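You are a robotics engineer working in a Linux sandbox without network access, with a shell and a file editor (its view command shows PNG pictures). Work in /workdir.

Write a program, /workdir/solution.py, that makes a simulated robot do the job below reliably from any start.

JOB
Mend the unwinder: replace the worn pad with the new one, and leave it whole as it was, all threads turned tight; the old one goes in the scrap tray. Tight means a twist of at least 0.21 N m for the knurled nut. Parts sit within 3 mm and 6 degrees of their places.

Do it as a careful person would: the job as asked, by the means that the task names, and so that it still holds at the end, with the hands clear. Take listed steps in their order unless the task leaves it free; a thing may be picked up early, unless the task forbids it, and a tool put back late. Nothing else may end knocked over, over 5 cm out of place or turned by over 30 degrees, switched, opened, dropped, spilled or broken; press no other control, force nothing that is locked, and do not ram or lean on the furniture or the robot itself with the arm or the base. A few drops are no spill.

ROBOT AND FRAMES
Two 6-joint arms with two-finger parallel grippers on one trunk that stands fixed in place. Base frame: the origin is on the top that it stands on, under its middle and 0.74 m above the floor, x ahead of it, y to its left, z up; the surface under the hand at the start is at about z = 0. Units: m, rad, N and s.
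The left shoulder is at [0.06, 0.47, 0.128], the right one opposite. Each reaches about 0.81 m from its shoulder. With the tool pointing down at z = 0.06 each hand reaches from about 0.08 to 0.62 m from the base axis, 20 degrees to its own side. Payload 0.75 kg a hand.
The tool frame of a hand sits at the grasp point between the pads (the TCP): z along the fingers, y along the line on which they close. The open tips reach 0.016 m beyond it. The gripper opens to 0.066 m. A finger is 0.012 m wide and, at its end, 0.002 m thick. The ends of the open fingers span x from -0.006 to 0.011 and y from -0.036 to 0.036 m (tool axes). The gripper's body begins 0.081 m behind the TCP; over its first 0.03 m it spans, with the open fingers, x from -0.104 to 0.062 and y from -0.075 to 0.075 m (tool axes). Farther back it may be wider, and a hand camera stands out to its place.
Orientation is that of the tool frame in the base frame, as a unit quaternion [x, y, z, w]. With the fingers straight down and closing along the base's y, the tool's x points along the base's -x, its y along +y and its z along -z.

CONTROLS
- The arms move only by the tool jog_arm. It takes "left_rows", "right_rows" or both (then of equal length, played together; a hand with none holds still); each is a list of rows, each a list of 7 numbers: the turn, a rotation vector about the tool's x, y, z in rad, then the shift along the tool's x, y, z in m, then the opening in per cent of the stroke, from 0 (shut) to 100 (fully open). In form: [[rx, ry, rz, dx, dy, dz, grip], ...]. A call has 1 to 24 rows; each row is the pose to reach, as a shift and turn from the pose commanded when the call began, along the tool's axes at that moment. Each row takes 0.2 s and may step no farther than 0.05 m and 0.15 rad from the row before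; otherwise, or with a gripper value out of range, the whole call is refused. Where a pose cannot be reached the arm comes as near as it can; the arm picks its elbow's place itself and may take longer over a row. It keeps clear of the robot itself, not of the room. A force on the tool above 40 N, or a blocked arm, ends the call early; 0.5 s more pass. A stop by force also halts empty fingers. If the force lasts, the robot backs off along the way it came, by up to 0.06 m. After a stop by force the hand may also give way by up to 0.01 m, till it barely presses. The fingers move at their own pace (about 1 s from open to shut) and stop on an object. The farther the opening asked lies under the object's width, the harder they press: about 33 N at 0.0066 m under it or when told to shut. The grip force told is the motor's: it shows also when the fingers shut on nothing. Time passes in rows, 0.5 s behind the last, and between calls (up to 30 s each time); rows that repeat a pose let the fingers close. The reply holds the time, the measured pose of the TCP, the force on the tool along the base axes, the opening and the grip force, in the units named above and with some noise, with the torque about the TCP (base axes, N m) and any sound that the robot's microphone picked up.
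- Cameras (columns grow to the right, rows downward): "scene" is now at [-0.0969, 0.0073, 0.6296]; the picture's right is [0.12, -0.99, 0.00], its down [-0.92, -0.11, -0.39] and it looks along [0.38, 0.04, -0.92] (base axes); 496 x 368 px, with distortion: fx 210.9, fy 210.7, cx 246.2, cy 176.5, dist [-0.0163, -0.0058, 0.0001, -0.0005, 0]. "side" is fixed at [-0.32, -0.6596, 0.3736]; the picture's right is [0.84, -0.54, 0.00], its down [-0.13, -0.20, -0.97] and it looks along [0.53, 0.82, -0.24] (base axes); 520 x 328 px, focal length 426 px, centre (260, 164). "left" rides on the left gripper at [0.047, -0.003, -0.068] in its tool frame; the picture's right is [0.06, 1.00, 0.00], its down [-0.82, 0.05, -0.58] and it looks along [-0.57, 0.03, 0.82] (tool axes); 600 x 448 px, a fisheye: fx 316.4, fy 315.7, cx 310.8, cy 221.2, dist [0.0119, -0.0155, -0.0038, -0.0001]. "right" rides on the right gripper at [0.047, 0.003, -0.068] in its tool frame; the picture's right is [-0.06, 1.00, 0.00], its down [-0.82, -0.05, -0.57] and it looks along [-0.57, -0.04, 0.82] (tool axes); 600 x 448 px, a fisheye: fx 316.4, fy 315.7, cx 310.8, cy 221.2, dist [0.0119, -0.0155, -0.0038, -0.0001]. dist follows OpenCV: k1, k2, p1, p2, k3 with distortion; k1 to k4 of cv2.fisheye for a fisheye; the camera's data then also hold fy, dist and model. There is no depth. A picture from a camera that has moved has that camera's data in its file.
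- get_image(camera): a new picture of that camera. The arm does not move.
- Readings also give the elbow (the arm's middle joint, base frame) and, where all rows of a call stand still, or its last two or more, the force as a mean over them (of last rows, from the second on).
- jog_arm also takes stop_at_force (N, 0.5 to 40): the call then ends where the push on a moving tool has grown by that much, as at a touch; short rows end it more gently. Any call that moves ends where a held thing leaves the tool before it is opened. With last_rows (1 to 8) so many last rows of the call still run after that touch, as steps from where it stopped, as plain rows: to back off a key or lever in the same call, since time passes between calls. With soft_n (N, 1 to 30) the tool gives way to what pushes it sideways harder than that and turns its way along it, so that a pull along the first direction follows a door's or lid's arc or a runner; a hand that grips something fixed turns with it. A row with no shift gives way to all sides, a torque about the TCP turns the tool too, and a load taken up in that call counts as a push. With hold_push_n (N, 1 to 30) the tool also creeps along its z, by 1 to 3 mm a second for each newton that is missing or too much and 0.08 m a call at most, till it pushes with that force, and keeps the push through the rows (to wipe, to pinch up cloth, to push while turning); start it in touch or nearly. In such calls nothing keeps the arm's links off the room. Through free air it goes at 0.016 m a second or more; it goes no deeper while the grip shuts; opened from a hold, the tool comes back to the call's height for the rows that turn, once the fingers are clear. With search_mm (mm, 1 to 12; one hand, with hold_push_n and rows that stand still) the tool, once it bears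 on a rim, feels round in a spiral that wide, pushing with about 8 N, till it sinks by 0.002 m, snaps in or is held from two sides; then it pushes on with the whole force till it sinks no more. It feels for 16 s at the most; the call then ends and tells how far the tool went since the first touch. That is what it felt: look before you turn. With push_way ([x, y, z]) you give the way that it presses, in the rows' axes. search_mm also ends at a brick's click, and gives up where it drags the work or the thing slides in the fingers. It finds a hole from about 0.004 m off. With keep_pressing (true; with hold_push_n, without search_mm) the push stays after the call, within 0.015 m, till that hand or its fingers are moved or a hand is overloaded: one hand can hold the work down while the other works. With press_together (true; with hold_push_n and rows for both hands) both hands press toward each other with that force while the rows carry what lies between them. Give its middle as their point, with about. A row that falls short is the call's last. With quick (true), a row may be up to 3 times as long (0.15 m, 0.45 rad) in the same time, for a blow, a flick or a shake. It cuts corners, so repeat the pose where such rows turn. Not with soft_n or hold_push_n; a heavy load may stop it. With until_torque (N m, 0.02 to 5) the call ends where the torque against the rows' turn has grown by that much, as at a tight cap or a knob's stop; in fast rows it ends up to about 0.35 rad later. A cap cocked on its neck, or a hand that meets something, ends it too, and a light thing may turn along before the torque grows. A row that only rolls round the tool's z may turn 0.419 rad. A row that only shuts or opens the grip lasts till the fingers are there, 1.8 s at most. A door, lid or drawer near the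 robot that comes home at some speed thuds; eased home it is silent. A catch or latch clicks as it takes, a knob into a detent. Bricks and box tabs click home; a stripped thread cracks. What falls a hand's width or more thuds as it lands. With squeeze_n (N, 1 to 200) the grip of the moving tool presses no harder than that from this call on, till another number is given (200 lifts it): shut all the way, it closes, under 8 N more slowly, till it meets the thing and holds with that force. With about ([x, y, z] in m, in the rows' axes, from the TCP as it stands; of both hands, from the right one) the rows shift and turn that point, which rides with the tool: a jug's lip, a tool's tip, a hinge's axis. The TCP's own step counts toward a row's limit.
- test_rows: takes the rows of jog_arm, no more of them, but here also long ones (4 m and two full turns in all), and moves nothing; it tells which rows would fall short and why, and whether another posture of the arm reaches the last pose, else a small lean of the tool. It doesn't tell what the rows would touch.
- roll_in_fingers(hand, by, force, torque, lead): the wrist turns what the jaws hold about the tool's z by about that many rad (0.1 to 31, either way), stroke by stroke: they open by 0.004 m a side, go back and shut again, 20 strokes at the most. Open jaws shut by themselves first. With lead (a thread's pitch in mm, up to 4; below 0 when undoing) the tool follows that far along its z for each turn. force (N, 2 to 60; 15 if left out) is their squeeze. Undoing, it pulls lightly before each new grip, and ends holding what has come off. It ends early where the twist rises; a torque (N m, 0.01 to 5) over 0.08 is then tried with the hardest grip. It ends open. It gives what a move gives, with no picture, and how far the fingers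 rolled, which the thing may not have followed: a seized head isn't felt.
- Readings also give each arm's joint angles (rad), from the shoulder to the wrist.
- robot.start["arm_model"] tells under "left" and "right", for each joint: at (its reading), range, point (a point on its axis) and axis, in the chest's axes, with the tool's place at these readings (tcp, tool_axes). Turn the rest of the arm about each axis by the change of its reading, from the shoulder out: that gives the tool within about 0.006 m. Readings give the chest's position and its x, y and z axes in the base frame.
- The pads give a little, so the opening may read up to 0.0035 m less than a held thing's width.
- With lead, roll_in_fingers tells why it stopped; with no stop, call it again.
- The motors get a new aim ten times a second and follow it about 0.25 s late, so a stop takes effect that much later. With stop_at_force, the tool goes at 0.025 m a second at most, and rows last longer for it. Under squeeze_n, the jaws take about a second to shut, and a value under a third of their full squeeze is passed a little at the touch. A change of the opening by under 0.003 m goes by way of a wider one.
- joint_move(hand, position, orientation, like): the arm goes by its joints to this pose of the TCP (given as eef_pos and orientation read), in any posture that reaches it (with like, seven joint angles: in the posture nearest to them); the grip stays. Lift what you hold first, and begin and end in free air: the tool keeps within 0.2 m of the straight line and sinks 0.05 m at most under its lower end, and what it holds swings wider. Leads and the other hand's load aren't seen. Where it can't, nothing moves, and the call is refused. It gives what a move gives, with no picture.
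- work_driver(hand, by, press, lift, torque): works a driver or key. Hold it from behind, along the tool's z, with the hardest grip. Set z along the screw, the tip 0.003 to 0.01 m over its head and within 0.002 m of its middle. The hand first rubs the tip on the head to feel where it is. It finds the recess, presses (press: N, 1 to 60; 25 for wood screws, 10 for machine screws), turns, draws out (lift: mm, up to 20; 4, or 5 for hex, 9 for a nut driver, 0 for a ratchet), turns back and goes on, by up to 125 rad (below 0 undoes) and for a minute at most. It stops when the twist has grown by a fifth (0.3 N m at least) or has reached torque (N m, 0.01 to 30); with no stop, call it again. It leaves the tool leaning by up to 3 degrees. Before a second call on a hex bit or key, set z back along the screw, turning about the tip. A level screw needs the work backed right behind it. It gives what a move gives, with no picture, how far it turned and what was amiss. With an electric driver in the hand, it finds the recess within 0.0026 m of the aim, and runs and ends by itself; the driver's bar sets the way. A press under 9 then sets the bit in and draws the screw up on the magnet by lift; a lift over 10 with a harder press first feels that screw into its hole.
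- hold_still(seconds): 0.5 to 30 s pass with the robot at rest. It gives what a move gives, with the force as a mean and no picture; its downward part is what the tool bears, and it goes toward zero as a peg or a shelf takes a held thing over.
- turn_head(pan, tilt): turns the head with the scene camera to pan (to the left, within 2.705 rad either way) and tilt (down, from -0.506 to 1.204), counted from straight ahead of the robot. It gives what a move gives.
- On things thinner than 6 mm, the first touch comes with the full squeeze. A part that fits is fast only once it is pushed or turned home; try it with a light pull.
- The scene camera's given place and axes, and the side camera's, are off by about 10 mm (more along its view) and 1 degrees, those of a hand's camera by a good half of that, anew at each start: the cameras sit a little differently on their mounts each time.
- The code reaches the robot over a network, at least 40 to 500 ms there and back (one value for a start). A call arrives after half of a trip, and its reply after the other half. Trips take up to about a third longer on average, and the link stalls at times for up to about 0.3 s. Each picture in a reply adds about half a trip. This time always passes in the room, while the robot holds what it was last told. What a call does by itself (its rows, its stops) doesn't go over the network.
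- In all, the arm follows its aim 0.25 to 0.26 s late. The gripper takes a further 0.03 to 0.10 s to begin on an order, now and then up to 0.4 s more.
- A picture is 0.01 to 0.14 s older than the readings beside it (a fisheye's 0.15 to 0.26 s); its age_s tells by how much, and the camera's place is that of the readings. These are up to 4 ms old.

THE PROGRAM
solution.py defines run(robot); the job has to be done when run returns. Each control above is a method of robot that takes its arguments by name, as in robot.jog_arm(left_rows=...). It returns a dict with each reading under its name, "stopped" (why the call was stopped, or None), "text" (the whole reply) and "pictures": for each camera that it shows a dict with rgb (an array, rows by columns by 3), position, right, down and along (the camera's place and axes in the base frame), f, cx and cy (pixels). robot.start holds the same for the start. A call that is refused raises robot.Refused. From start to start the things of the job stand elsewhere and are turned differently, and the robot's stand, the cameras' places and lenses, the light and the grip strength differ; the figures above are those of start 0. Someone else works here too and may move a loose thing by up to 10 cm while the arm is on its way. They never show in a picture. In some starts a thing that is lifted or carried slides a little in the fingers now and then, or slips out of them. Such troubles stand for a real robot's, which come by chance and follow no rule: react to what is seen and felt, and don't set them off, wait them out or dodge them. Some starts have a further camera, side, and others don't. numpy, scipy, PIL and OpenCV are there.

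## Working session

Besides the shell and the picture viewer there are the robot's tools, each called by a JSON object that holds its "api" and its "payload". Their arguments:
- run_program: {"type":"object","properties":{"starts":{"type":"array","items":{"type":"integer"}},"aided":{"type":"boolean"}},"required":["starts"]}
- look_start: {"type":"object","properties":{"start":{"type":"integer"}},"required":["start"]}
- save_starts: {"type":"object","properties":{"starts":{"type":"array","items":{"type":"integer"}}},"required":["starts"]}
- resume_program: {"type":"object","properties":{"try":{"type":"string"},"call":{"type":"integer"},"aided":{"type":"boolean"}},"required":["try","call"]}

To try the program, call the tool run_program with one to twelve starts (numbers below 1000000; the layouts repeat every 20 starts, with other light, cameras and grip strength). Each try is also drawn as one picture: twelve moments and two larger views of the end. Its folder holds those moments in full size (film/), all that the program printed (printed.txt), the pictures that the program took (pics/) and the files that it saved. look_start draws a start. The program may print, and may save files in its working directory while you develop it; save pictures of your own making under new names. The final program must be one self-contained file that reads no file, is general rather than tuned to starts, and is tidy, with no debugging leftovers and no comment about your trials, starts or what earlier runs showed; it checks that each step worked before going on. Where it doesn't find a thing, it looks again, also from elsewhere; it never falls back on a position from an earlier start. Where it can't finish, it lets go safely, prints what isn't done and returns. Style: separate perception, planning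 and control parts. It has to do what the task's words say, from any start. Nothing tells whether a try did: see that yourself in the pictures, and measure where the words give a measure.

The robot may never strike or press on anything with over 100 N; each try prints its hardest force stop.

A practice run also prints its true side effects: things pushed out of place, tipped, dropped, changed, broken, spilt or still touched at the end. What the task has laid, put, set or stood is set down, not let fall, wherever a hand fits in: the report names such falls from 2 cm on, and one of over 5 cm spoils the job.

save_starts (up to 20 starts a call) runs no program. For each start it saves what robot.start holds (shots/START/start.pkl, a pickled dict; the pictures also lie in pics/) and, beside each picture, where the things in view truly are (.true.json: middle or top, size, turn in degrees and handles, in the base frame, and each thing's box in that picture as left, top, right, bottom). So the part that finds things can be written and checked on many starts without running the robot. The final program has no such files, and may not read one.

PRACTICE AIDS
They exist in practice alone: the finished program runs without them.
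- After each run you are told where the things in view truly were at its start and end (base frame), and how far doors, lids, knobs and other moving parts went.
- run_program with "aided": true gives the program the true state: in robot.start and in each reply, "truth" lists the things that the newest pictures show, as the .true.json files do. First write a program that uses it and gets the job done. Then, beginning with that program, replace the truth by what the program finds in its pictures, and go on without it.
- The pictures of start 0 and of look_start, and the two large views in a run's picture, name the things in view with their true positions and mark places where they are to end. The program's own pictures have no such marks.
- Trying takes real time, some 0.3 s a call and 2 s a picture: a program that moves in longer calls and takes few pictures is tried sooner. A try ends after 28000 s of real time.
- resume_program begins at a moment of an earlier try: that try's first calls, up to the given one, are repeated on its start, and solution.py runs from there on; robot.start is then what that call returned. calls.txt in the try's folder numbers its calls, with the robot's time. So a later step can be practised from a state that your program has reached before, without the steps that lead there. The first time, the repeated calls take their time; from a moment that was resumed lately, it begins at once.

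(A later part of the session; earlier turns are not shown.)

```bash
cd /workdir && ls && ls src exp tools runs && wc -l src/* && cat src/00_geometry.py src/10_models.py
```

```text
exp
pics
runs
shots
solution.py
src
start0
tools
view
exp:
e1.py
e2.py
e3.py
e4.py
lib0.py

runs:
002_start9
003_start9
004_start0
004_start3
004_start4
005_start15
005_start4

src:
00_geometry.py
10_models.py
20_perception.py
40_control.py

tools:
ba.py
baf.py
build.sh
cam.py
dev.py
err.py
err2.py
fing.py
fit0.py
fr.py
mont.py
plot.py
shim.py
show.py
summ.py
t1.py
t2.py
  141 src/00_geometry.py
  163 src/10_models.py
  244 src/20_perception.py
  141 src/40_control.py
  689 total
"""Replace the brake pad of the sticker unwinder.

The nut, sleeve, flange, roll and platter come off the spindle and are set down
on the table, the worn pad goes into the scrap tray, and the stack is rebuilt on
the new pad.  The arms' readings are some degrees off, so every pose is taken
from pictures: models of the things are fitted to the edges seen, and one filter
keeps the poses of the things, the cameras and the arms consistent.

Parts of this file: geometry, models, perception, planning, control, the job.
Units are m, rad, N and s; poses are 4 x 4 matrices in the base frame.
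"""
from dataclasses import dataclass

import cv2
import numpy as np
from scipy import ndimage
from scipy.spatial import ConvexHull

HANDS = ("left", "right")
UP = np.array([0.0, 0.0, 1.0])


class Failure(Exception):
    """A step of the job could not be done."""


# ============================================================== geometry

def turn(vector):
    return cv2.Rodrigues(np.asarray(vector, float))[0]


def turn_vector(axes):
    spin = 0.5 * np.array([axes[2, 1] - axes[1, 2], axes[0, 2] - axes[2, 0], axes[1, 0] - axes[0, 1]])
    sine = np.linalg.norm(spin)
    angle = np.arctan2(sine, 0.5 * (np.trace(axes) - 1))
    if angle > 3.0:
        return cv2.Rodrigues(np.ascontiguousarray(axes))[0].ravel()
    return spin * angle / max(sine, 1e-12)


def make_pose(position=(0, 0, 0), axes=np.eye(3)):
    left, _, right = np.linalg.svd(axes)
    pose = np.eye(4)
    pose[:3, :3], pose[:3, 3] = left @ right, position
    return pose


def inverse(pose):
    return make_pose(-pose[:3, 3] @ pose[:3, :3], pose[:3, :3].T)


def transform(pose, points):
    return np.asarray(points) @ pose[:3, :3].T + pose[:3, 3]


def shifted(pose, shift):
    return make_pose(pose[:3, 3] + shift, pose[:3, :3])


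def raised(pose, height):
    return shifted(pose, height * UP)


def between(start, end, share):
    spin = turn_vector(end[:3, :3] @ start[:3, :3].T)
    return make_pose(start[:3, 3] + share * (end[:3, 3] - start[:3, 3]), turn(share * spin) @ start[:3, :3])


def gap(start, end):
    """Distance and angle between two poses."""
    return (np.linalg.norm(end[:3, 3] - start[:3, 3]),
            np.linalg.norm(turn_vector(end[:3, :3] @ start[:3, :3].T)))


def adjoint(pose):
    """Maps a twist (turn, shift) in the pose's own axes to one about the base origin."""
    axes = pose[:3, :3]
    return np.block([[axes, np.zeros((3, 3))], [np.cross(pose[:3, 3], axes.T).T, axes]])


def heading(yaw):
    return np.array([np.cos(yaw), np.sin(yaw), 0.0])


def bearing(start, end):
    return np.arctan2(end[1] - start[1], end[0] - start[0])


def tool_axes(yaw, pitch=0.0):
    """Fingers down, camera behind them as seen along yaw; pitch leans the fingers forward."""
    return turn(yaw * UP) @ turn([0, np.pi - pitch, 0])


def tool_yaw(pose):
    return np.arctan2(-pose[0, 1], pose[1, 1])


def lean(pose):
    """Angle between a pose's z axis and the vertical."""
    return np.arccos(np.clip(pose[2, 2], -1, 1))


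class Kinematics:
    """The six turning joints of one arm."""

    def __init__(self, model, chest):
        self.joints = [j for j, (low, high) in enumerate(model["range"]) if high > low]
        axes = np.array(model["axis"])[self.joints] @ chest[:3, :3].T
        self.axes = axes / np.linalg.norm(axes, axis=1, keepdims=True)
        self.points = transform(chest, np.array(model["point"])[self.joints])
        self.zero = np.array(model["at"])[self.joints]
        self.limits = np.array(model["range"])[self.joints]
        self.home = chest @ make_pose(model["tcp"], np.array(model["tool_axes"]).T)
        self.shoulder = self.points[1]

    def forward(self, angles):
        """The tool's pose, and each joint's twist about the base origin as columns."""
        moved, axes, points = np.eye(4), [], []
        for axis, point, angle in zip(self.axes, self.points, angles - self.zero):
            axes.append(moved[:3, :3] @ axis)
            points.append(transform(moved, point))
            step = np.eye(4)
            step[:3, :3] = turn(axis * angle)
            step[:3, 3] = point - step[:3, :3] @ point
            moved = moved @ step
        return moved @ self.home, np.vstack([np.transpose(axes), np.cross(points, axes).T])

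    def solve(self, pose, seed):
        """Joint angles near the seed that give the pose, or None."""
        angles = np.array(seed, float)
        for _ in range(40):
            now, twists = self.forward(angles)
            error = np.r_[0.2 * turn_vector(pose[:3, :3] @ now[:3, :3].T), pose[:3, 3] - now[:3, 3]]
            if np.abs(error).max() < 2e-5:
                inside = (angles > self.limits[:, 0] + 0.03) & (angles < self.limits[:, 1] - 0.03)
                return angles if inside.all() else None
            slope = np.vstack([0.2 * twists[:3], twists[3:] + np.cross(twists[:3].T, now[:3, 3]).T])
            step = np.linalg.solve(slope.T @ slope + 1e-5 * np.eye(6), slope.T @ error)
            angles += step / max(1.0, np.abs(step).max() / 0.3)
        return None


# ================================================================ models

def ring_samples(centre, radius, height, count):
    angles = np.arange(count) * 2 * np.pi / count
    outward = np.c_[np.cos(angles), np.sin(angles), np.zeros(count)]
    return np.r_[centre, height] + radius * outward, np.cross(UP, outward), outward


def line_samples(start, end, count):
    start, end = np.asarray(start, float), np.asarray(end, float)
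    shares = (np.arange(count)[:, None] + 0.5) / count
    return start + shares * (end - start), np.tile((end - start) / np.linalg.norm(end - start), (count, 1))


def joined(pieces):
    """Stacks pieces of (points, tangents, weight) into three arrays."""
    return (np.vstack([piece[0] for piece in pieces]), np.vstack([piece[1] for piece in pieces]),
            np.concatenate([np.broadcast_to(piece[2], len(piece[0])) for piece in pieces]))


@dataclass(frozen=True)
class Solid:
    """Upright cylinders (radius, bottom, top[, x, y]), a bore, and a slab with rounded edges."""
    cylinders: tuple = ()
    bore: float = 0.0
    slab: tuple = ()  # x from, x to, y from, y to, height, rounding

    @property
    def height(self):
        return max(cylinder[2] for cylinder in self.cylinders)

    @property
    def radius(self):
        return max(cylinder[0] for cylinder in self.cylinders)

    def edges(self, eye, pixel):
        """Points, tangents and weights of the edges facing the eye; pixel is a pixel's size there."""
        pieces = self._slab_edges(eye, pixel) if self.slab else []
        for radius, bottom, top, *centre in self.cylinders:
            pieces += self._cylinder_edges(np.array(centre or [0, 0]), radius, bottom, top, eye, pixel)
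        if self.bore and eye[2] > self.height:
            count = int(np.clip(2 * self.bore / pixel, 8, 60))
            pieces.append((*ring_samples([0, 0], self.bore, self.height, count)[:2], 0.7))
        return joined(pieces)

    @staticmethod
    def _cylinder_edges(centre, radius, bottom, top, eye, pixel):
        pieces = []
        for height, face_seen in ((top, eye[2] > top), (bottom, eye[2] < bottom)):
            points, tangents, outward = ring_samples(centre, radius, height, int(np.clip(1.6 * radius / pixel, 8, 120)))
            sight = eye - points
            wall_slant = np.sum(sight * outward, axis=1) / np.linalg.norm(sight, axis=1)
            outline = (wall_slant > 0) != face_seen
            crease = face_seen & (wall_slant * (top - bottom) > 5 * pixel)
            pieces.append((points[outline], tangents[outline], 1.0))
            pieces.append((points[crease], tangents[crease], 0.5))
        away = np.linalg.norm(eye[:2] - centre)
        if away > radius:
            count = int((top - bottom) * away / np.linalg.norm(eye - np.r_[centre, top]) / (3 * pixel))
            for side in (-1, 1) if count else ():
                foot = np.r_[centre, 0] + radius * heading(bearing(centre, eye) + side * np.arccos(radius / away))
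                pieces.append((*line_samples(foot + bottom * UP, foot + top * UP, count), 1.0))
        return pieces

    def _slab_edges(self, eye, pixel):
        x0, x1, y0, y1, height, rounding = self.slab
        corners = np.array([[x0, y0, 0], [x1, y0, 0], [x1, y1, 0], [x0, y1, 0]])
        pieces = []
        for start, end in zip(corners, np.roll(corners, -1, axis=0)):
            length = np.linalg.norm(end - start)
            along = (end - start) / length
            outward = np.cross(along, UP)
            beyond = (eye - start) @ outward
            level = rounding if beyond > 0 else height - rounding
            grazing = (eye[2] - level) * outward - (beyond + rounding) * UP
            offset = level * UP + rounding * (grazing / np.linalg.norm(grazing) - outward)
            count = int(np.clip(length / (6 * pixel), 6, 50))
            pieces.append((*line_samples(start + offset + 0.008 * along, end + offset - 0.008 * along, count), 1.0))
        return pieces

    def hides(self, points, eye):
        """Which points lie behind a cylinder as seen from the eye."""
        hidden = np.zeros(len(points), bool)
        sight = eye - points
        rise = np.where(np.abs(sight[:, 2]) < 1e-9, 1e-9, sight[:, 2])
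        run = np.sum(sight[:, :2] ** 2, axis=1) + 1e-15
        for radius, bottom, top, *centre in self.cylinders:
            offset = points[:, :2] - (centre or [0, 0])
            middle = -np.sum(offset * sight[:, :2], axis=1) / run
            spread = middle ** 2 - (np.sum(offset ** 2, axis=1) - (radius - 3e-4) ** 2) / run
            half = np.sqrt(np.maximum(spread, 0))
            ends = (np.array([[bottom + 3e-4], [top - 3e-4]]) - points[:, 2]) / rise
            enter = np.maximum(np.maximum(middle - half, ends.min(axis=0)), 0)
            leave = np.minimum(np.minimum(middle + half, ends.max(axis=0)), 1)
            hidden |= leave > enter
        return hidden


@dataclass(frozen=True)
class Fingers:
    """Both fingers at one opening, in the tool frame."""
    opening: float

    REACH = 0.016
    OUTLINE = (  # of the finger on +y as the hand's camera sees it: from, to, samples
        ((-0.0001, 0.0, 0.016), (0.0084, 0.0, 0.016), 8),
        ((-0.0213, 0.0057, -0.040), (-0.0008, 0.0, 0.016), 28),
        ((0.0091, 0.0016, 0.016), (0.0161, 0.0177, -0.020), 22))
    HULL = ConvexHull([(x, y, z) for xs, ys, z in (((-0.0018, 0.0101), (-0.0008, 0.0026), 0.017),
                                                   ((-0.0150, 0.0171), (0.0027, 0.0187), -0.020),
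                                                   ((-0.0320, 0.0320), (0.0070, 0.0380), -0.065))
                       for x in xs for y in ys])

    def _placed(self, points, side):
        return (np.asarray(points) + [0, self.opening / 2, 0]) * [1, side, 1]

    def corners(self):
        return np.vstack([self._placed(self.HULL.points, side) for side in (-1, 1)])

    def edges(self, eye, pixel):
        return joined([(*line_samples(self._placed(start, side), self._placed(end, side), count), 1.0)
                       for side in (-1, 1) for start, end, count in self.OUTLINE])

    def hides(self, points, eye):
        hidden = np.zeros(len(points), bool)
        normals, offsets = self.HULL.equations[:, :3], self.HULL.equations[:, 3]
        for side in (-1, 1):
            outside = (points * [1, side, 1] - [0, self.opening / 2, 0]) @ normals.T + offsets
            rate = ((eye - points) * [1, side, 1]) @ normals.T + 1e-12
            crossing = -outside / rate
            hidden |= np.where(rate < 0, crossing, 0).max(axis=1) < np.where(rate > 0, crossing, 1).min(axis=1)
        return hidden


@dataclass(frozen=True)
class Part:
    """A part of the stack, with its origin in the middle of its underside."""
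    name: str
    solid: Solid
    seat: float        # height of its underside in the assembled unwinder
    width: float       # across the place where it is gripped
    grip_height: float  # of the TCP over its underside
    pitch: float = 0.0  # of the tool, so that the gripper's body passes beside the spindle


SPINDLE_TOP = 0.129
UNWINDER = Solid(cylinders=((0.004, 0.026, SPINDLE_TOP), (0.019, 0.008, 0.026), (0.0055, 0.008, 0.049, 0.028, -0.0985)),
                 slab=(-0.0602, 0.0602, -0.1154, 0.0754, 0.0077, 0.003))
TRAY = Solid(slab=(-0.05, 0.05, -0.065, 0.065, 0.025, 0.001))
TRAY_FLOOR = 0.004
PAD = Solid(((0.027, 0.0, 0.010),), bore=0.005)

NUT = Part("nut", Solid(((0.0155, 0.0055, 0.017), (0.008, 0.0, 0.0055)), bore=0.0042), 0.117, 0.031, 0.0185)
SLEEVE = Part("sleeve", Solid(((0.0105, 0.0, 0.018),), bore=0.005), 0.099, 0.021, 0.0195)
FLANGE = Part("flange", Solid(((0.05, 0.0, 0.004), (0.014, 0.004, 0.019)), bore=0.005), 0.080, 0.028, 0.0225)
ROLL = Part("roll", Solid(((0.029, 0.0, 0.040),), bore=0.014), 0.040, 0.058, 0.036)
PLATTER = Part("platter", Solid(((0.05, 0.0, 0.004), (0.012, 0.004, 0.038)), bore=0.005), 0.036, 0.024, 0.034)
WORN_PAD = Part("worn pad", PAD, 0.026, 0.054, 0.020, pitch=0.45)
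NEW_PAD = Part("new pad", PAD, 0.026, 0.054, 0.020, pitch=0.45)
STACK = (PLATTER, ROLL, FLANGE, SLEEVE, NUT)
PARTS = (WORN_PAD, NEW_PAD) + STACK
```

```bash
cd /workdir && cat src/20_perception.py
```

```text
# ============================================================ perception

class Picture:
    """One picture with its lens."""

    def __init__(self, shot):
        self.rgb = np.ascontiguousarray(shot["rgb"])
        self.lab = cv2.GaussianBlur(cv2.cvtColor(self.rgb.astype(np.float32) / 255, cv2.COLOR_RGB2Lab), (0, 0), 0.6)
        self.focal = np.array([shot["f"], shot.get("fy", shot["f"])])
        self.centre = np.array([shot["cx"], shot["cy"]])
        self.size = np.array(self.rgb.shape[1::-1])
        self.fisheye = shot.get("model") == "fisheye"
        self.dist = np.array(shot.get("dist", np.zeros(5)), float)
        self.told_pose = make_pose(shot["position"], np.transpose([shot["right"], shot["down"], shot["along"]]))

    def project(self, points):
        """Pixels of points given in the camera's axes."""
        flat, depth = points[..., :2], points[..., 2:]
        if self.fisheye:
            away = np.linalg.norm(flat, axis=-1, keepdims=True) + 1e-12
            angle = np.minimum(np.arctan2(away, depth), 1.3)
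            return self.centre + self.focal * flat / away * angle * np.polyval([*self.dist[::-1], 1], angle ** 2)
        k1, k2, p1, p2, k3 = self.dist
        flat = flat / np.maximum(depth, 1e-3)
        square = np.minimum(np.sum(flat ** 2, axis=-1, keepdims=True), 3.0)
        bent = flat * (np.polyval([k3, k2, k1, 1], square) + 2 * (flat @ [[p2], [p1]])) + square * [p2, p1]
        return self.centre + self.focal * bent

    def shows(self, pixels):
        inside = np.all((pixels > 4) & (pixels < self.size - 5), axis=-1)
        if self.fisheye:
            inside &= np.linalg.norm(pixels - self.centre, axis=-1) < 0.98 * self.focal[0]
        return inside

    def sample(self, image, pixels):
        return cv2.remap(image, pixels.astype(np.float32), None, cv2.INTER_LINEAR, borderMode=cv2.BORDER_REPLICATE)

    def nearest_edges(self, pixels, normals, spread):
        """Offset along each normal of the likeliest edge, and that edge's contrast."""
        steps = np.arange(-2 * int(2.5 * spread + 2), 2 * int(2.5 * spread + 2) + 1) / 2
        lines = pixels[:, None] + steps[:, None] * normals[:, None]
        along = (normals[:, ::-1] * [-1, 1])[:, None]
        colours = sum(self.sample(self.lab, lines + side * along) for side in (-1.2, 0, 1.2)) / 3
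        contrast = np.linalg.norm(colours[:, 2:] - colours[:, :-2], axis=2)
        before, here, after, steps = contrast[:, :-2], contrast[:, 1:-1], contrast[:, 2:], steps[2:-2]
        merit = ((here >= before) & (here > after)) * np.minimum(here, 25) * np.exp(-0.5 * (steps / spread) ** 2)
        best = np.arange(len(pixels)), merit.argmax(axis=1)
        bend = np.minimum(before[best] - 2 * here[best] + after[best], -1e-6)
        finer = np.clip(0.25 * (before[best] - after[best]) / bend, -0.25, 0.25)
        return steps[best[1]] + finer, here[best] * (merit[best] > 0)

    def edge_support(self, pixels, normals):
        """Mean contrast across each row of trial edge pixels."""
        smooth = cv2.GaussianBlur(self.lab, (0, 0), 1.3)
        across = sum(self.sample(cv2.Sobel(smooth, -1, *order, ksize=1), pixels) * normals[:, axis, None]
                     for axis, order in enumerate(((1, 0), (0, 1))))
        return np.mean(np.minimum(np.linalg.norm(across, axis=2), 10) * self.shows(pixels), axis=1)


@dataclass
class Edges:
    """Model edges as one camera should see them."""
    points: np.ndarray   # in the camera's axes
    pixels: np.ndarray
    normals: np.ndarray  # in the picture
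    weights: np.ndarray
    slopes: np.ndarray   # pixels along the normal for each entry of the state
    sway: np.ndarray     # shift of their middle, in the camera's axes, for each entry of the state


class World:
    """Where everything is believed to be, with one covariance over all of it.

    A hand's state is the offsets of its joints from their readings; any other
    frame's state is a small twist of its pose relative to its parent.
    """

    CAMERAS = {"left": "left camera", "right": "right camera", "scene": "scene camera"}
    EDGE_NOISE = 1.5  # pixels; neighbouring samples share their errors

    def __init__(self, kinematics, angles):
        self.kinematics = kinematics
        self.angles = dict(angles)
        self.offsets = {hand: np.zeros(6) for hand in HANDS}
        self.shapes = {"unwinder": UNWINDER, "tray": TRAY, **{part.name: part.solid for part in PARTS}}
        self.parents, self.locals = {}, {}
        names = [*HANDS, *self.CAMERAS.values(), *self.shapes]
        self.slots = {name: slice(6 * index, 6 * index + 6) for index, name in enumerate(names)}
        self.covariance = np.zeros((6 * len(names),) * 2)
        for hand in HANDS:
            tool, twists = kinematics[hand].forward(self.angles[hand])
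            at_tcp = np.linalg.solve(adjoint(tool), twists)[3:]
            self.covariance[self.slots[hand], self.slots[hand]] = np.linalg.inv(
                np.eye(6) / 0.05 ** 2 + at_tcp.T @ at_tcp / 0.007 ** 2)

    def put(self, name, parent, local, turn_doubt, shift_doubt):
        """Sets a frame's pose anew, with standard deviations along its own axes."""
        self.parents[name], self.locals[name] = parent, local
        self.covariance[self.slots[name]] = self.covariance[:, self.slots[name]] = 0
        self.doubt(name, np.r_[np.broadcast_to(turn_doubt, 3), np.broadcast_to(shift_doubt, 3)])

    def forget(self, name):
        self.parents.pop(name, None)
        self.locals.pop(name, None)

    def doubt(self, name, deviations):
        self.covariance[self.slots[name], self.slots[name]] += np.diag(np.square(deviations))

    def read_arm(self, hand, angles, opening):
        """Takes new readings; a joint that has moved may have crossed its play or bent otherwise."""
        travel = np.abs(angles - self.angles[hand])
        self.doubt(hand, 0.0002 + np.minimum(travel, 0.0025) + 0.008 * np.sqrt(travel))
        self.angles[hand], self.shapes[hand] = angles, Fingers(opening)

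    def children(self, parent):
        return [name for name, own in self.parents.items() if own == parent and name in self.shapes]

    def frame(self, name):
        """A frame's pose, and its twist about the base origin for each entry of the state."""
        twists = np.zeros((6, len(self.covariance)))
        if name is None:
            return np.eye(4), twists
        if name in HANDS:
            pose, twists[:, self.slots[name]] = self.kinematics[name].forward(self.angles[name] + self.offsets[name])
            return pose, twists
        parent, twists = self.frame(self.parents[name])
        pose = parent @ self.locals[name]
        twists[:, self.slots[name]] = adjoint(pose)
        return pose, twists

    def pose(self, name):
        return self.frame(name)[0]

    def position(self, name):
        return self.pose(name)[:3, 3]

    def state(self):
        return dict(self.offsets), dict(self.locals), dict(self.parents), self.covariance.copy()

    def restore(self, state):
        self.offsets, self.locals, self.parents = (dict(entry) for entry in state[:3])
        self.covariance = state[3].copy()

    def _shift_state(self, step):
        for hand in HANDS:
            self.offsets[hand] = self.offsets[hand] + step[self.slots[hand]]
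        for name, local in self.locals.items():
            twist = step[self.slots[name]]
            self.locals[name] = local @ make_pose(twist[3:], turn(twist[:3]))

    def hidden(self, points, eye, but=()):
        """Which points (base frame) are covered by a known thing or by fingers."""
        hidden = np.zeros(len(points), bool)
        for name, shape in self.shapes.items():
            if name not in but and (name in HANDS or name in self.locals):
                back = inverse(self.pose(name))
                hidden |= shape.hides(transform(back, points), transform(back, eye))
        return hidden

    def edges(self, picture, camera, names):
        """The visible edges of the named things, or None where there are too few."""
        eye_pose, eye_twists = self.frame(self.CAMERAS[camera])
        eye, to_camera = eye_pose[:3, 3], inverse(eye_pose)
        pieces, twists = [], []
        for name in names:
            pose, own_twists = self.frame(name)
            pixel = np.linalg.norm(pose[:3, 3] - eye) / picture.focal[0]
            points, tangents, weights = self.shapes[name].edges(transform(inverse(pose), eye), pixel)
            pieces.append((transform(pose, points), tangents @ pose[:3, :3].T, weights))
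            twists.append(own_twists - eye_twists)
        owners = np.repeat(np.arange(len(names)), [len(piece[0]) for piece in pieces])
        points, tangents, weights = joined(pieces)
        seen = picture.shows(picture.project(transform(to_camera, points)))
        seen &= ~self.hidden(points, eye, but=set(names) & set(HANDS))
        if seen.sum() < 12:
            return None
        points, tangents, weights, twists = points[seen], tangents[seen], weights[seen], np.array(twists)[owners[seen]]
        local = transform(to_camera, points)
        pixels = picture.project(local)
        lens = np.stack([picture.project(local + 1e-5 * axis) - pixels for axis in eye_pose[:3, :3]], axis=2) / 1e-5
        normals = np.einsum("nij,nj->ni", lens, tangents)[:, ::-1] * [1, -1]
        normals /= np.linalg.norm(normals, axis=1, keepdims=True) + 1e-12
        pull = np.einsum("ni,nij->nj", normals, lens)
        slopes = np.einsum("ni,nij->nj", np.c_[np.cross(points, pull), pull], twists)
        twist = twists.mean(axis=0)
        sway = to_camera[:3, :3] @ (twist[3:] + np.cross(twist[:3].T, points.mean(axis=0)).T)
        return Edges(local, pixels, normals, weights, slopes, sway)

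    def _search(self, picture, edges):
        """Slides the edges over their likely range; gives the best offset of each along its normal."""
        variances, axes = np.linalg.eigh(edges.sway @ self.covariance @ edges.sway.T)
        deviations = np.sqrt(np.maximum(variances, 1e-12))
        every = max(1, len(edges.points) // 100)
        points, normals = edges.points[::every], edges.normals[::every]
        ranges = []
        for deviation, axis in zip(deviations, axes.T):
            moved = picture.project(points + deviation * axis) - edges.pixels[::every]
            count = int(min(3.2 * np.sqrt(np.mean(np.sum(moved * normals, axis=1) ** 2)) / 1.5, 14))
            ranges.append(np.linspace(-3.2, 3.2, 2 * count + 1) if count else np.zeros(1))
        grid = np.stack(np.meshgrid(*ranges), axis=-1).reshape(-1, 3)
        grid = grid[np.linalg.norm(grid, axis=1) < 3.9]
        shifts = (grid * deviations) @ axes.T
        support = picture.edge_support(picture.project(points + shifts[:, None]), normals)
        best = shifts[np.argmax(support * (1 - 0.012 * np.sum(grid ** 2, axis=1)))]
        return np.sum((picture.project(edges.points + best) - edges.pixels) * edges.normals, axis=1)

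    def _solve(self, edges, offsets, weights, spread, so_far):
        """One robust filter step; gives the change of the state and the new covariance."""
        slopes, step = edges.slopes, np.zeros(len(so_far))
        left = np.zeros(len(offsets)) if spread > 3 else offsets
        for _ in range(4):
            trust = weights / (1 + (2 * left / spread) ** 2) / max(self.EDGE_NOISE, 0.7 * spread) ** 2
            posterior = np.linalg.solve(np.eye(len(step)) + self.covariance @ (slopes.T * trust) @ slopes, self.covariance)
            step = posterior @ (slopes.T @ (trust * (offsets + slopes @ so_far))) - so_far
            left = offsets - slopes @ step
        return step, (posterior + posterior.T) / 2

    def fit(self, picture, camera, names, least=0.5):
        """Fits the named things to a picture.

        Gives the share of their edges that was found; under least, nothing is changed.
        """
        before, so_far, share = self.state(), np.zeros(len(self.covariance)), 0.0
        for spread in (None, 3.5, 2.5, 1.8, 1.3, 1.0, 1.0):
            edges = self.edges(picture, camera, names)
            if edges is None:
                share = 0.0
                break
            if spread is None:
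                step, posterior = self._solve(edges, self._search(picture, edges), edges.weights, 4.0, so_far)
            else:
                offsets, contrast = picture.nearest_edges(edges.pixels, edges.normals, spread)
                weights = edges.weights * np.clip((contrast - 1.5) / 8, 0, 1)
                step, posterior = self._solve(edges, offsets, weights, spread, so_far)
                share = np.average((np.abs(offsets) < 1.0) & (contrast > 3), weights=edges.weights)
            self._shift_state(step)
            so_far += step
        if share < least or share == 0:
            self.restore(before)
        else:
            self.covariance = posterior
        return share
```

```bash
cd /workdir && cat src/40_control.py exp/e4.py tools/shim.py tools/build.sh tools/dev.py tools/show.py
```

```text
# =============================================================== control

FULL_OPENING = 0.066
ROW_TIME = 0.2
MOUNTS = {hand: make_pose([0.047, -0.0028 * side, -0.0685],
                          [[0.0597 * side, -0.8167, -0.5739], [0.9982, 0.049 * side, 0.0341 * side], [0, -0.5749, 0.8182]])
          for hand, side in zip(HANDS, (1, -1))}


class Rig:
    """The robot's calls, with every reading passed on to the world model."""

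    def __init__(self, robot):
        self.robot, self.reading = robot, dict(robot.start)
        chest = make_pose(self.reading["chest position"], np.transpose(self.reading["chest axes"]))
        self.kinematics = {hand: Kinematics(self.reading["arm_model"][hand], chest) for hand in HANDS}
        self.world = World(self.kinematics, {hand: self.angles(hand) for hand in HANDS})
        for hand in HANDS:
            self.world.put(World.CAMERAS[hand], hand, MOUNTS[hand], 0.006, 0.0055)
            self.world.read_arm(hand, self.angles(hand), self.opening(hand))
        self.arms = {hand: Arm(self, hand) for hand in HANDS}

    def angles(self, hand):
        return np.array(self.reading[f"{hand}_joint angles"])[self.kinematics[hand].joints]

    def opening(self, hand):
        return self.reading[f"{hand}_opening"]

    def call(self, control, moving, **arguments):
        """Makes a call that moves the given hand (or none)."""
        try:
            reply = getattr(self.robot, control)(**arguments)
        except self.robot.Refused as refusal:
            raise Failure(f"the robot refused {control}: {refusal}") from refusal
        self.reading.update(reply)
        for hand in HANDS:
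            if hand == moving or np.abs(self.angles(hand) - self.world.angles[hand]).max() > 0.0025:
                self.world.read_arm(hand, self.angles(hand), self.opening(hand))
        return reply

    def picture(self, camera):
        return Picture(self.robot.get_image(camera=camera)["pictures"][camera])


class Arm:
    """Moves one hand to true poses.

    A joint only starts to move once its aim has crossed a dead band of friction,
    so each aim leads its joint by that band in the direction of travel.
    """

    DEAD_BAND = np.array([0.0065, 0.011, 0.009, 0.005, 0.002, 0.005])

    def __init__(self, rig, hand):
        self.rig, self.hand, self.world = rig, hand, rig.world
        self.kinematics = rig.kinematics[hand]
        self.lead = np.zeros(6)
        self.grip = 100.0

    @property
    def pose(self):
        return self.world.pose(self.hand)

    @property
    def opening(self):
        return self.rig.opening(self.hand)

    def route(self, goals, speed):
        """Joint readings, one set for each row, along straight lines through the goals."""
        offsets = self.world.offsets[self.hand]
        start, angles, path = self.pose, self.world.angles[self.hand] + offsets, []
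        for goal in goals:
            distance, angle = gap(start, goal)
            count = int(np.ceil(max(distance, 0.33 * angle) / (speed * ROW_TIME) + 1e-6))
            for share in np.arange(1, count + 1) / count:
                angles = self.kinematics.solve(between(start, goal, share), angles)
                if angles is None:
                    raise Failure(f"the {self.hand} hand cannot reach {np.round(goal[:3, 3], 3)}")
                path.append(angles - offsets)
            start = goal
        return path

    def move(self, *goals, speed=0.17, touching=False, **options):
        """Goes through the goals; gives the reason if the robot stopped on the way."""
        path = self.route(goals, speed)
        for first in range(0, len(path), 21):
            stopped = self._play(path[first:first + 21], first + 21 >= len(path), touching, options)
            if stopped:
                return stopped
        return None

    def settle(self, goal, tolerance=0.0007, speed=0.05):
        """Goes to a goal in free air and corrects until it is there."""
        for _ in range(3):
            distance, angle = gap(self.pose, goal)
            if distance < tolerance and angle < 12 * tolerance:
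                break
            stopped = self.move(goal, speed=speed)
            if stopped:
                return stopped
        return None

    def _play(self, path, rest, touching, options):
        start = self.world.angles[self.hand]
        place, lead, aims = start, self.lead, []
        for angles in path:
            going = np.abs(angles - place) > 0.0007
            lead = np.where(going, np.sign(angles - place) * self.DEAD_BAND, lead)
            place = np.where(going, angles, place)
            aims.append(place + lead)
        slack = lead * (rest and not touching)  # taken back at the end, or the joints would creep on
        if rest:
            aims += [aims[-1], aims[-1], aims[-1] - slack]
        origin = inverse(self.kinematics.forward(start + self.lead)[0])
        steps = [origin @ self.kinematics.forward(aim)[0] for aim in aims]
        stopped = self._jog([[*turn_vector(step[:3, :3]), *step[:3, 3]] for step in steps], **options)
        end = self.world.angles[self.hand]
        self.lead = aims[-1] - end
        if stopped:
            self.lead = np.zeros(6)
        elif rest and not touching:
            slid = (np.abs(end - start) > 0.002) & (np.abs(place - end) < 0.02)
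            self.lead = np.where(slid, lead - slack, self.lead)
        return stopped

    def _jog(self, rows, **options):
        rows = [[float(value) for value in (*row, self.grip)] for row in rows]
        return self.rig.call("jog_arm", self.hand, **{f"{self.hand}_rows": rows}, **options)["stopped"]

    def open_to(self, width, **options):
        start = self.world.angles[self.hand]
        self.grip = float(np.clip(100 * width / FULL_OPENING, 0, 100))
        self._jog(np.zeros((3, 6)), **options)
        self.lead = self.lead - (self.world.angles[self.hand] - start)

    def roll(self, by, **options):
        reply = self.rig.call("roll_in_fingers", self.hand, hand=self.hand, by=float(by), **options)
        self.lead = np.zeros(6)
        return reply

def run(robot):
    rig=Rig(robot); w=rig.world
    T={t['name']:t for t in robot.start['truth']}
    S=np.array(T['top flange']['centre'])*[1,1,0]
    w.put('unwinder',None,make_pose(S),[0,0,0.01],[0.001,0.001,0])
    for p in (WORN_PAD,)+STACK: w.put(p.name,'unwinder',make_pose(p.seat*UP),0.002,0.0003)
    h='left' if S[1]>-0.01 else 'right'; o='right' if h=='left' else 'left'; A=rig.arms[h]; O=rig.arms[o]
    rad={k:bearing(rig.kinematics[k].shoulder,S) for k in HANDS}
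    def see(k,names=None):
        pic=rig.picture(k); w.fit(pic,k,['unwinder']+w.children('unwinder'))
        for n in names or (): w.fit(pic,k,[n],0.4)
        return pic
    for k in HANDS:
        a=rig.arms[k]; a.move(raised(a.pose,0.02),make_pose(S-0.2*heading(rad[k])+0.25*UP,tool_axes(rad[k],0.2)))
        w.fit(rig.picture(k),k,[k]); a.open_to(0.02); w.fit(rig.picture(k),k,[k]); a.open_to(0.066)
    def watch(side=0,z=0.17,pitch=0.65,d=0.14):
        y=rad[o]+side; O.move(make_pose(S-d*heading(y)+z*UP,tool_axes(y,pitch)))
    watch(); see(o)
    A.move(make_pose(S-0.05*heading(rad[h])+0.23*UP,tool_axes(rad[h]))); see(h)
    A.move(make_pose(S+0.17*UP,tool_axes(rad[h]))); see(h)
    sg=1 if h=='left' else -1
    spots={'nut':[-.12,.14],'sleeve':[-.12,.22],'flange':[-.01,.25],'roll':[-.2,.2],'platter':[-.01,.14],'worn pad':[-.2,.1]}
    for part in STACK[::-1]+(WORN_PAD,):
        trace('=====',part.name)
        axes=tool_axes(rad[h],part.pitch); grip=lambda:make_pose(w.position(part.name)+part.grip_height*UP,axes)
        A.open_to(min(.066,part.width+.02)); top=SPINDLE_TOP+0.03-part.seat-part.grip_height+0.01
        A.move(raised(grip(),max(top,0.03)+0.02)); A.move(raised(grip(),part.solid.height-part.grip_height+0.026),speed=0.06); see(h); A.settle(raised(grip(),part.solid.height-part.grip_height+0.024)); A.move(grip(),speed=0.03); see(h); A.settle(grip()); see(h); see(o)
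        if part is NUT:
            for k in range(5):
                rep=A.roll(-31,lead=-1.25,force=25); see(o)
                if A.opening<0.0315: break
            A.grip=0
        else: A.open_to(0)
        loc=inverse(A.pose)@w.pose(part.name)
        if part is NUT: loc=make_pose([0,0,part.grip_height],tool_axes(0).T)
        w.put(part.name,h,loc,0.03,0.0015); see(h,[part.name])
        A.move(raised(A.pose,SPINDLE_TOP+0.012-w.position(part.name)[2]),speed=0.025); see(h,[part.name]); see(o,[part.name])
        held=inverse(w.locals[part.name]); trace('in hand',mm(w.locals[part.name][:3,3]),deg(w.locals[part.name][:3,2]))
        spot=S+np.r_[spots[part.name],0]*[1,sg,1]; y=bearing(rig.kinematics[h].shoulder,spot)
        goal=make_pose(spot,turn((y-tool_yaw(A.pose))*UP)@turn(bearing([0,0],w.pose(part.name)[:2,0])*UP))@held
        A.move(raised(goal,0.14),raised(goal,0.012)); see(h,[part.name]); A.move(raised(goal,-0.001),speed=0.02,touching=True)
        trace('down',truth(part.name))
        A.open_to(min(.066,part.width+.02)); w.put(part.name,None,make_pose(spot),0.001,[0.004,0.004,0.0002])
        A.move(raised(A.pose,0.05),speed=0.06); w.fit(rig.picture(h),h,[part.name]); A.move(raised(A.pose,0.12)); 
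        w.forget(part.name)
    A.move(make_pose(S-0.03*heading(rad[h])+0.17*UP,tool_axes(rad[h],0.3))); see(h)
    watch(0,0.1,0.9,0.08); see(o); A.move(make_pose([.2,.2*sg,.27],tool_axes(rad[h]))); see(h); see(o); rig.picture('scene')


# ------------------------------------------------------------ development shim
import pickle as _pickle, copy as _copy, time as _time
_LOG = {'fits': [], 'pics': [], 'calls': []}
_out = open('trace.txt', 'w', buffering=1)
def trace(*a): print(*a, file=_out)
def mm(v): return np.round(np.asarray(v) * 1000, 1).tolist()
def deg(v): return np.round(np.degrees(v), 1).tolist()
_TRUTH = {}
_TN = {'nut': 'knurled nut', 'sleeve': 'spacer sleeve', 'flange': 'top flange', 'roll': 'sticker roll', 'platter': 'spool platter', 'worn pad': 'worn pad', 'new pad': 'new pad', 'tray': 'scrap tray'}
def _truth(rep):
    _TRUTH.clear()
    for t in rep.get('truth', []): _TRUTH[t['name']] = t
def truth(n):
    t = _TRUTH.get(_TN.get(n, n)); return None if t is None else (mm(t['centre']), t['tilt'])
_call0 = Rig.call
def _call(self, control, moving, **a):
    rep = _call0(self, control, moving, **a); _truth(rep)
    _LOG['calls'].append((control, moving, a, {k: v for k, v in rep.items() if k not in ('pictures',)}))
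    s = f"#{len(_LOG['calls']) + len(_LOG['pics'])} t={rep['t']} {control} {moving} " + str({k: (len(v) if k.endswith('rows') else v) for k, v in a.items()})
    if moving:
        P = self.world.pose(moving); s += f" at {mm(P[:3,3])} yaw {deg(tool_yaw(P))} lean {deg(np.pi - lean(P))} open {mm(self.opening(moving))} F {rep[moving + '_wrist_force']}"
    if rep['stopped']: s += ' STOPPED ' + rep['stopped']
    known = ('left_', 'right_', 'chest', 'head', 't:', 'right joints', 'left joints', 'stopped')
    extra = [l for l in rep['text'].split('\n') if not l.startswith(known)]
    trace(s, *extra); return rep
Rig.call = _call
def _picture(self, camera):
    rep = self.robot.get_image(camera=camera); _truth(rep); shot = rep['pictures'][camera]
    p = Picture(shot); p.index = len(_LOG['pics']); _LOG['pics'].append({**shot, 'rgb': cv2.imencode('.png', shot['rgb'])[1], 'camera': camera, 'truth': rep.get('truth')})
    trace(f"#{len(_LOG['calls']) + len(_LOG['pics'])} picture p{p.index} {camera}"); return p
Rig.picture = _picture
_fit0 = World.fit
def _snapshot(w):
    s = w.state(); return dict(state=s[:3] + (s[3].astype(np.float32),), angles=dict(w.angles), openings={h: w.shapes[h].opening for h in HANDS})
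def _fit(self, picture, camera, names, *a, **k):
    before = _snapshot(self); cam = self.CAMERAS[camera]; rel0 = inverse(self.pose(cam)) @ self.pose(names[-1]); p0 = self.pose(names[-1])
    share = _fit0(self, picture, camera, names, *a, **k)
    rel1 = inverse(self.pose(cam)) @ self.pose(names[-1]); after = _snapshot(self); after['state'] = after['state'][:3] + (None,)
    _LOG['fits'].append(dict(pic=getattr(picture, 'index', None), camera=camera, names=list(names), before=before, after=after, share=share, a=a, k=k))
    d, r = gap(rel0, rel1); n = names[-1]; P = self.pose(n)
    s = f"    f{len(_LOG['fits']) - 1} p{getattr(picture, 'index', None)} {camera} {names[0]}{'+' * (len(names) - 1)} share {share:.2f} moved {mm(d)} {deg(r)}"
    if len(names) == 1 and n in _TN: s += f" mid {mm(transform(P, [0, 0, 0.0125 if n == 'tray' else self.shapes[n].height / 2]))} tilt {deg(P[:2, 2])} true {truth(n)}"
    trace(s); return share
World.fit = _fit
_run0 = run
def run(robot):
    _LOG['start'] = {k: v for k, v in robot.start.items() if k != 'pictures'}; _truth(robot.start)
    try: _run0(robot)
    finally:
        _pickle.dump(_LOG, open('log.pkl', 'wb')); _out.flush()
#!/bin/bash
# build.sh exp/e4.py | dev | final
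cd /workdir
case $1 in
 final) cat src/*.py > solution.py;;
 dev) cat src/*.py tools/shim.py $2 > solution.py;;
 *) cat $(ls src/*.py | grep -v 50_) $1 tools/shim.py > solution.py;;
esac
python3 -c "import ast;ast.parse(open('solution.py').read())"
import sys,glob,pickle,types,numpy as np,cv2
np.set_printoptions(suppress=True,linewidth=200)
M=types.ModuleType('sol'); sys.modules['sol']=M
exec(compile(''.join(open(f).read() for f in sorted(glob.glob('/workdir/src/*.py'))),'sol','exec'),M.__dict__)
globals().update({k:v for k,v in M.__dict__.items() if not k.startswith('__')})
def mm(v): return np.round(np.asarray(v)*1000,1).tolist()
def deg(v): return np.round(np.degrees(v),1).tolist()
class Log:
    def __init__(s,run):
        s.L=pickle.load(open(f'/workdir/runs/{run}/log.pkl','rb')); s.fits=s.L['fits']
        s.rig=Rig(types.SimpleNamespace(start=s.L['start'])); s.w=s.rig.world
    def pic(s,i):
        p=s.L['pics'][i]; return Picture({**p,'rgb':cv2.imdecode(p['rgb'],1)})
    def load(s,i,when='before'):
        f=s.fits[i]; b=f[when]; st=b['state']; s.w.restore(st[:3]+((st[3] if st[3] is not None else f['before']['state'][3]).astype(float),)); s.w.angles=dict(b['angles'])
        for h in HANDS: s.w.shapes[h]=Fingers(b['openings'][h])
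        return f,s.pic(f['pic'])
def overlay(w,pic,camera,names,z=2,box=None,label='',gamma=0.8,dots=True):
    im=cv2.resize((255*(pic.rgb/255)**gamma).astype(np.uint8),None,fx=z,fy=z,interpolation=cv2.INTER_CUBIC); e=w.edges(pic,camera,names); c=np.array([300,200])
    if e is not None:
        off,con=pic.nearest_edges(e.pixels,e.normals,1.0); c=(e.pixels.min(0)+e.pixels.max(0))/2
        for u,ok in zip(e.pixels,(abs(off)<1)&(con>3)):
            if dots: cv2.circle(im,(int(((u[0]+.5)*z-.5)*16),int(((u[1]+.5)*z-.5)*16)),16,(0,255,0) if ok else (255,0,255),-1,cv2.LINE_AA,4)
    if box: im=cv2.getRectSubPix(im,box,(float(int(c[0]*z)),float(int(c[1]*z))))
    cv2.putText(im,label,(4,14),0,0.5,(255,255,0),1); return im
def sheet(ims,cols,f='/workdir/view/a.png'):
    ims=list(ims)
    while len(ims)%cols: ims.append(np.zeros_like(ims[0]))
    cv2.imwrite(f,np.vstack([np.hstack(ims[i:i+cols]) for i in range(0,len(ims),cols)])[...,::-1])
# show.py run zoom w h cols f12 f13 p4 ...
import sys; sys.path.insert(0,'/workdir/tools')
from dev import *
L=Log(sys.argv[1]); z=float(sys.argv[2]); box=(int(sys.argv[3]),int(sys.argv[4])); ims=[]
for a in sys.argv[6:]:
    i=int(a[1:])
    if a[0]=='p':
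        im=L.pic(i).rgb; k=min(box[0]/im.shape[1],box[1]/im.shape[0]); r=cv2.resize(im,None,fx=k,fy=k,interpolation=cv2.INTER_AREA if k<1 else cv2.INTER_CUBIC); im=np.zeros((box[1],box[0],3),np.uint8); im[:r.shape[0],:r.shape[1]]=r[:box[1],:box[0]]
        cv2.putText(im,a,(4,14),0,0.5,(255,255,0),1); ims.append(im); continue
    f,pic=L.load(i,'before' if a[0] in'br' else 'after'); sh=f['share']
    if a[0]=='r': sh=L.w.fit(pic,f['camera'],f['names'],0.01)
    ims.append(overlay(L.w,pic,f['camera'],f['names'],z,box,f"{a} {f['camera']} {f['names'][-1]} {sh:.2f}",dots=a[0]!='c'))
sheet(ims,int(sys.argv[5]))
```

{"api": "run_program", "payload": {"starts": [4], "aided": true}}

```text
start 4: the program crashed; ended at 221 s after 44 calls; force stops 3, the hardest at 40 N; side effects: none; picture: runs/006_start4/film.png
truly, at the start (base frame, m): new pad middle [0.464, 0.012, 0.005], turned -64.0 degrees; spool platter middle [0.34, 0.05, 0.055], turned -90.0 degrees; sticker roll middle [0.34, 0.05, 0.06], turned -90.0 degrees; top flange middle [0.34, 0.05, 0.089], turned -90.0 degrees; spacer sleeve middle [0.34, 0.05, 0.108], turned -90.0 degrees; knurled nut middle [0.34, 0.05, 0.125], turned -90.0 degrees; pad tray top [0.39, -0.22, 0.004], turned -90.0 degrees; scrap tray middle [0.39, -0.22, 0.013], turned -90.0 degrees; unwinder leaflet middle [0.636, 0.125, 0.133], turned -94.0 degrees
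truly, at the end (base frame, m): new pad middle [0.464, 0.012, 0.005], turned -64.0 degrees; spool platter middle [0.34, 0.05, 0.055], turned -90.0 degrees; sticker roll middle [0.34, 0.05, 0.06], turned -90.0 degrees; top flange middle [0.34, 0.05, 0.09], turned -90.0 degrees; spacer sleeve middle [0.34, 0.05, 0.108], turned -90.0 degrees; knurled nut middle [0.34, 0.05, 0.126], turned -15.0 degrees; scrap tray middle [0.39, -0.22, 0.013], turned -90.0 degrees; unwinder leaflet middle [0.636, 0.125, 0.133], turned -94.0 degrees
Traceback (most recent call last):
  File "solution.py", line 787, in run
    try: _run0(robot)
         ~~~~~^^^^^^^
  File "solution.py", line 734, in run
    A.move(raised(A.pose,0.05),speed=0.06); w.fit(rig.picture(h),h,[part.name]); A.move(raised(A.pose,0.12));
                                                                                 ~~~~~~^^^^^^^^^^^^^^^^^^^^^
  File "solution.py", line 635, in move
    path = self.route(goals, speed)
  File "solution.py", line 628, in route
    raise Failure(f"the {self.hand} hand cannot reach {np.round(goal[:3, 3], 3)}")
<run_path>.Failure: the left hand cannot reach [0.34  0.052 0.291]
```

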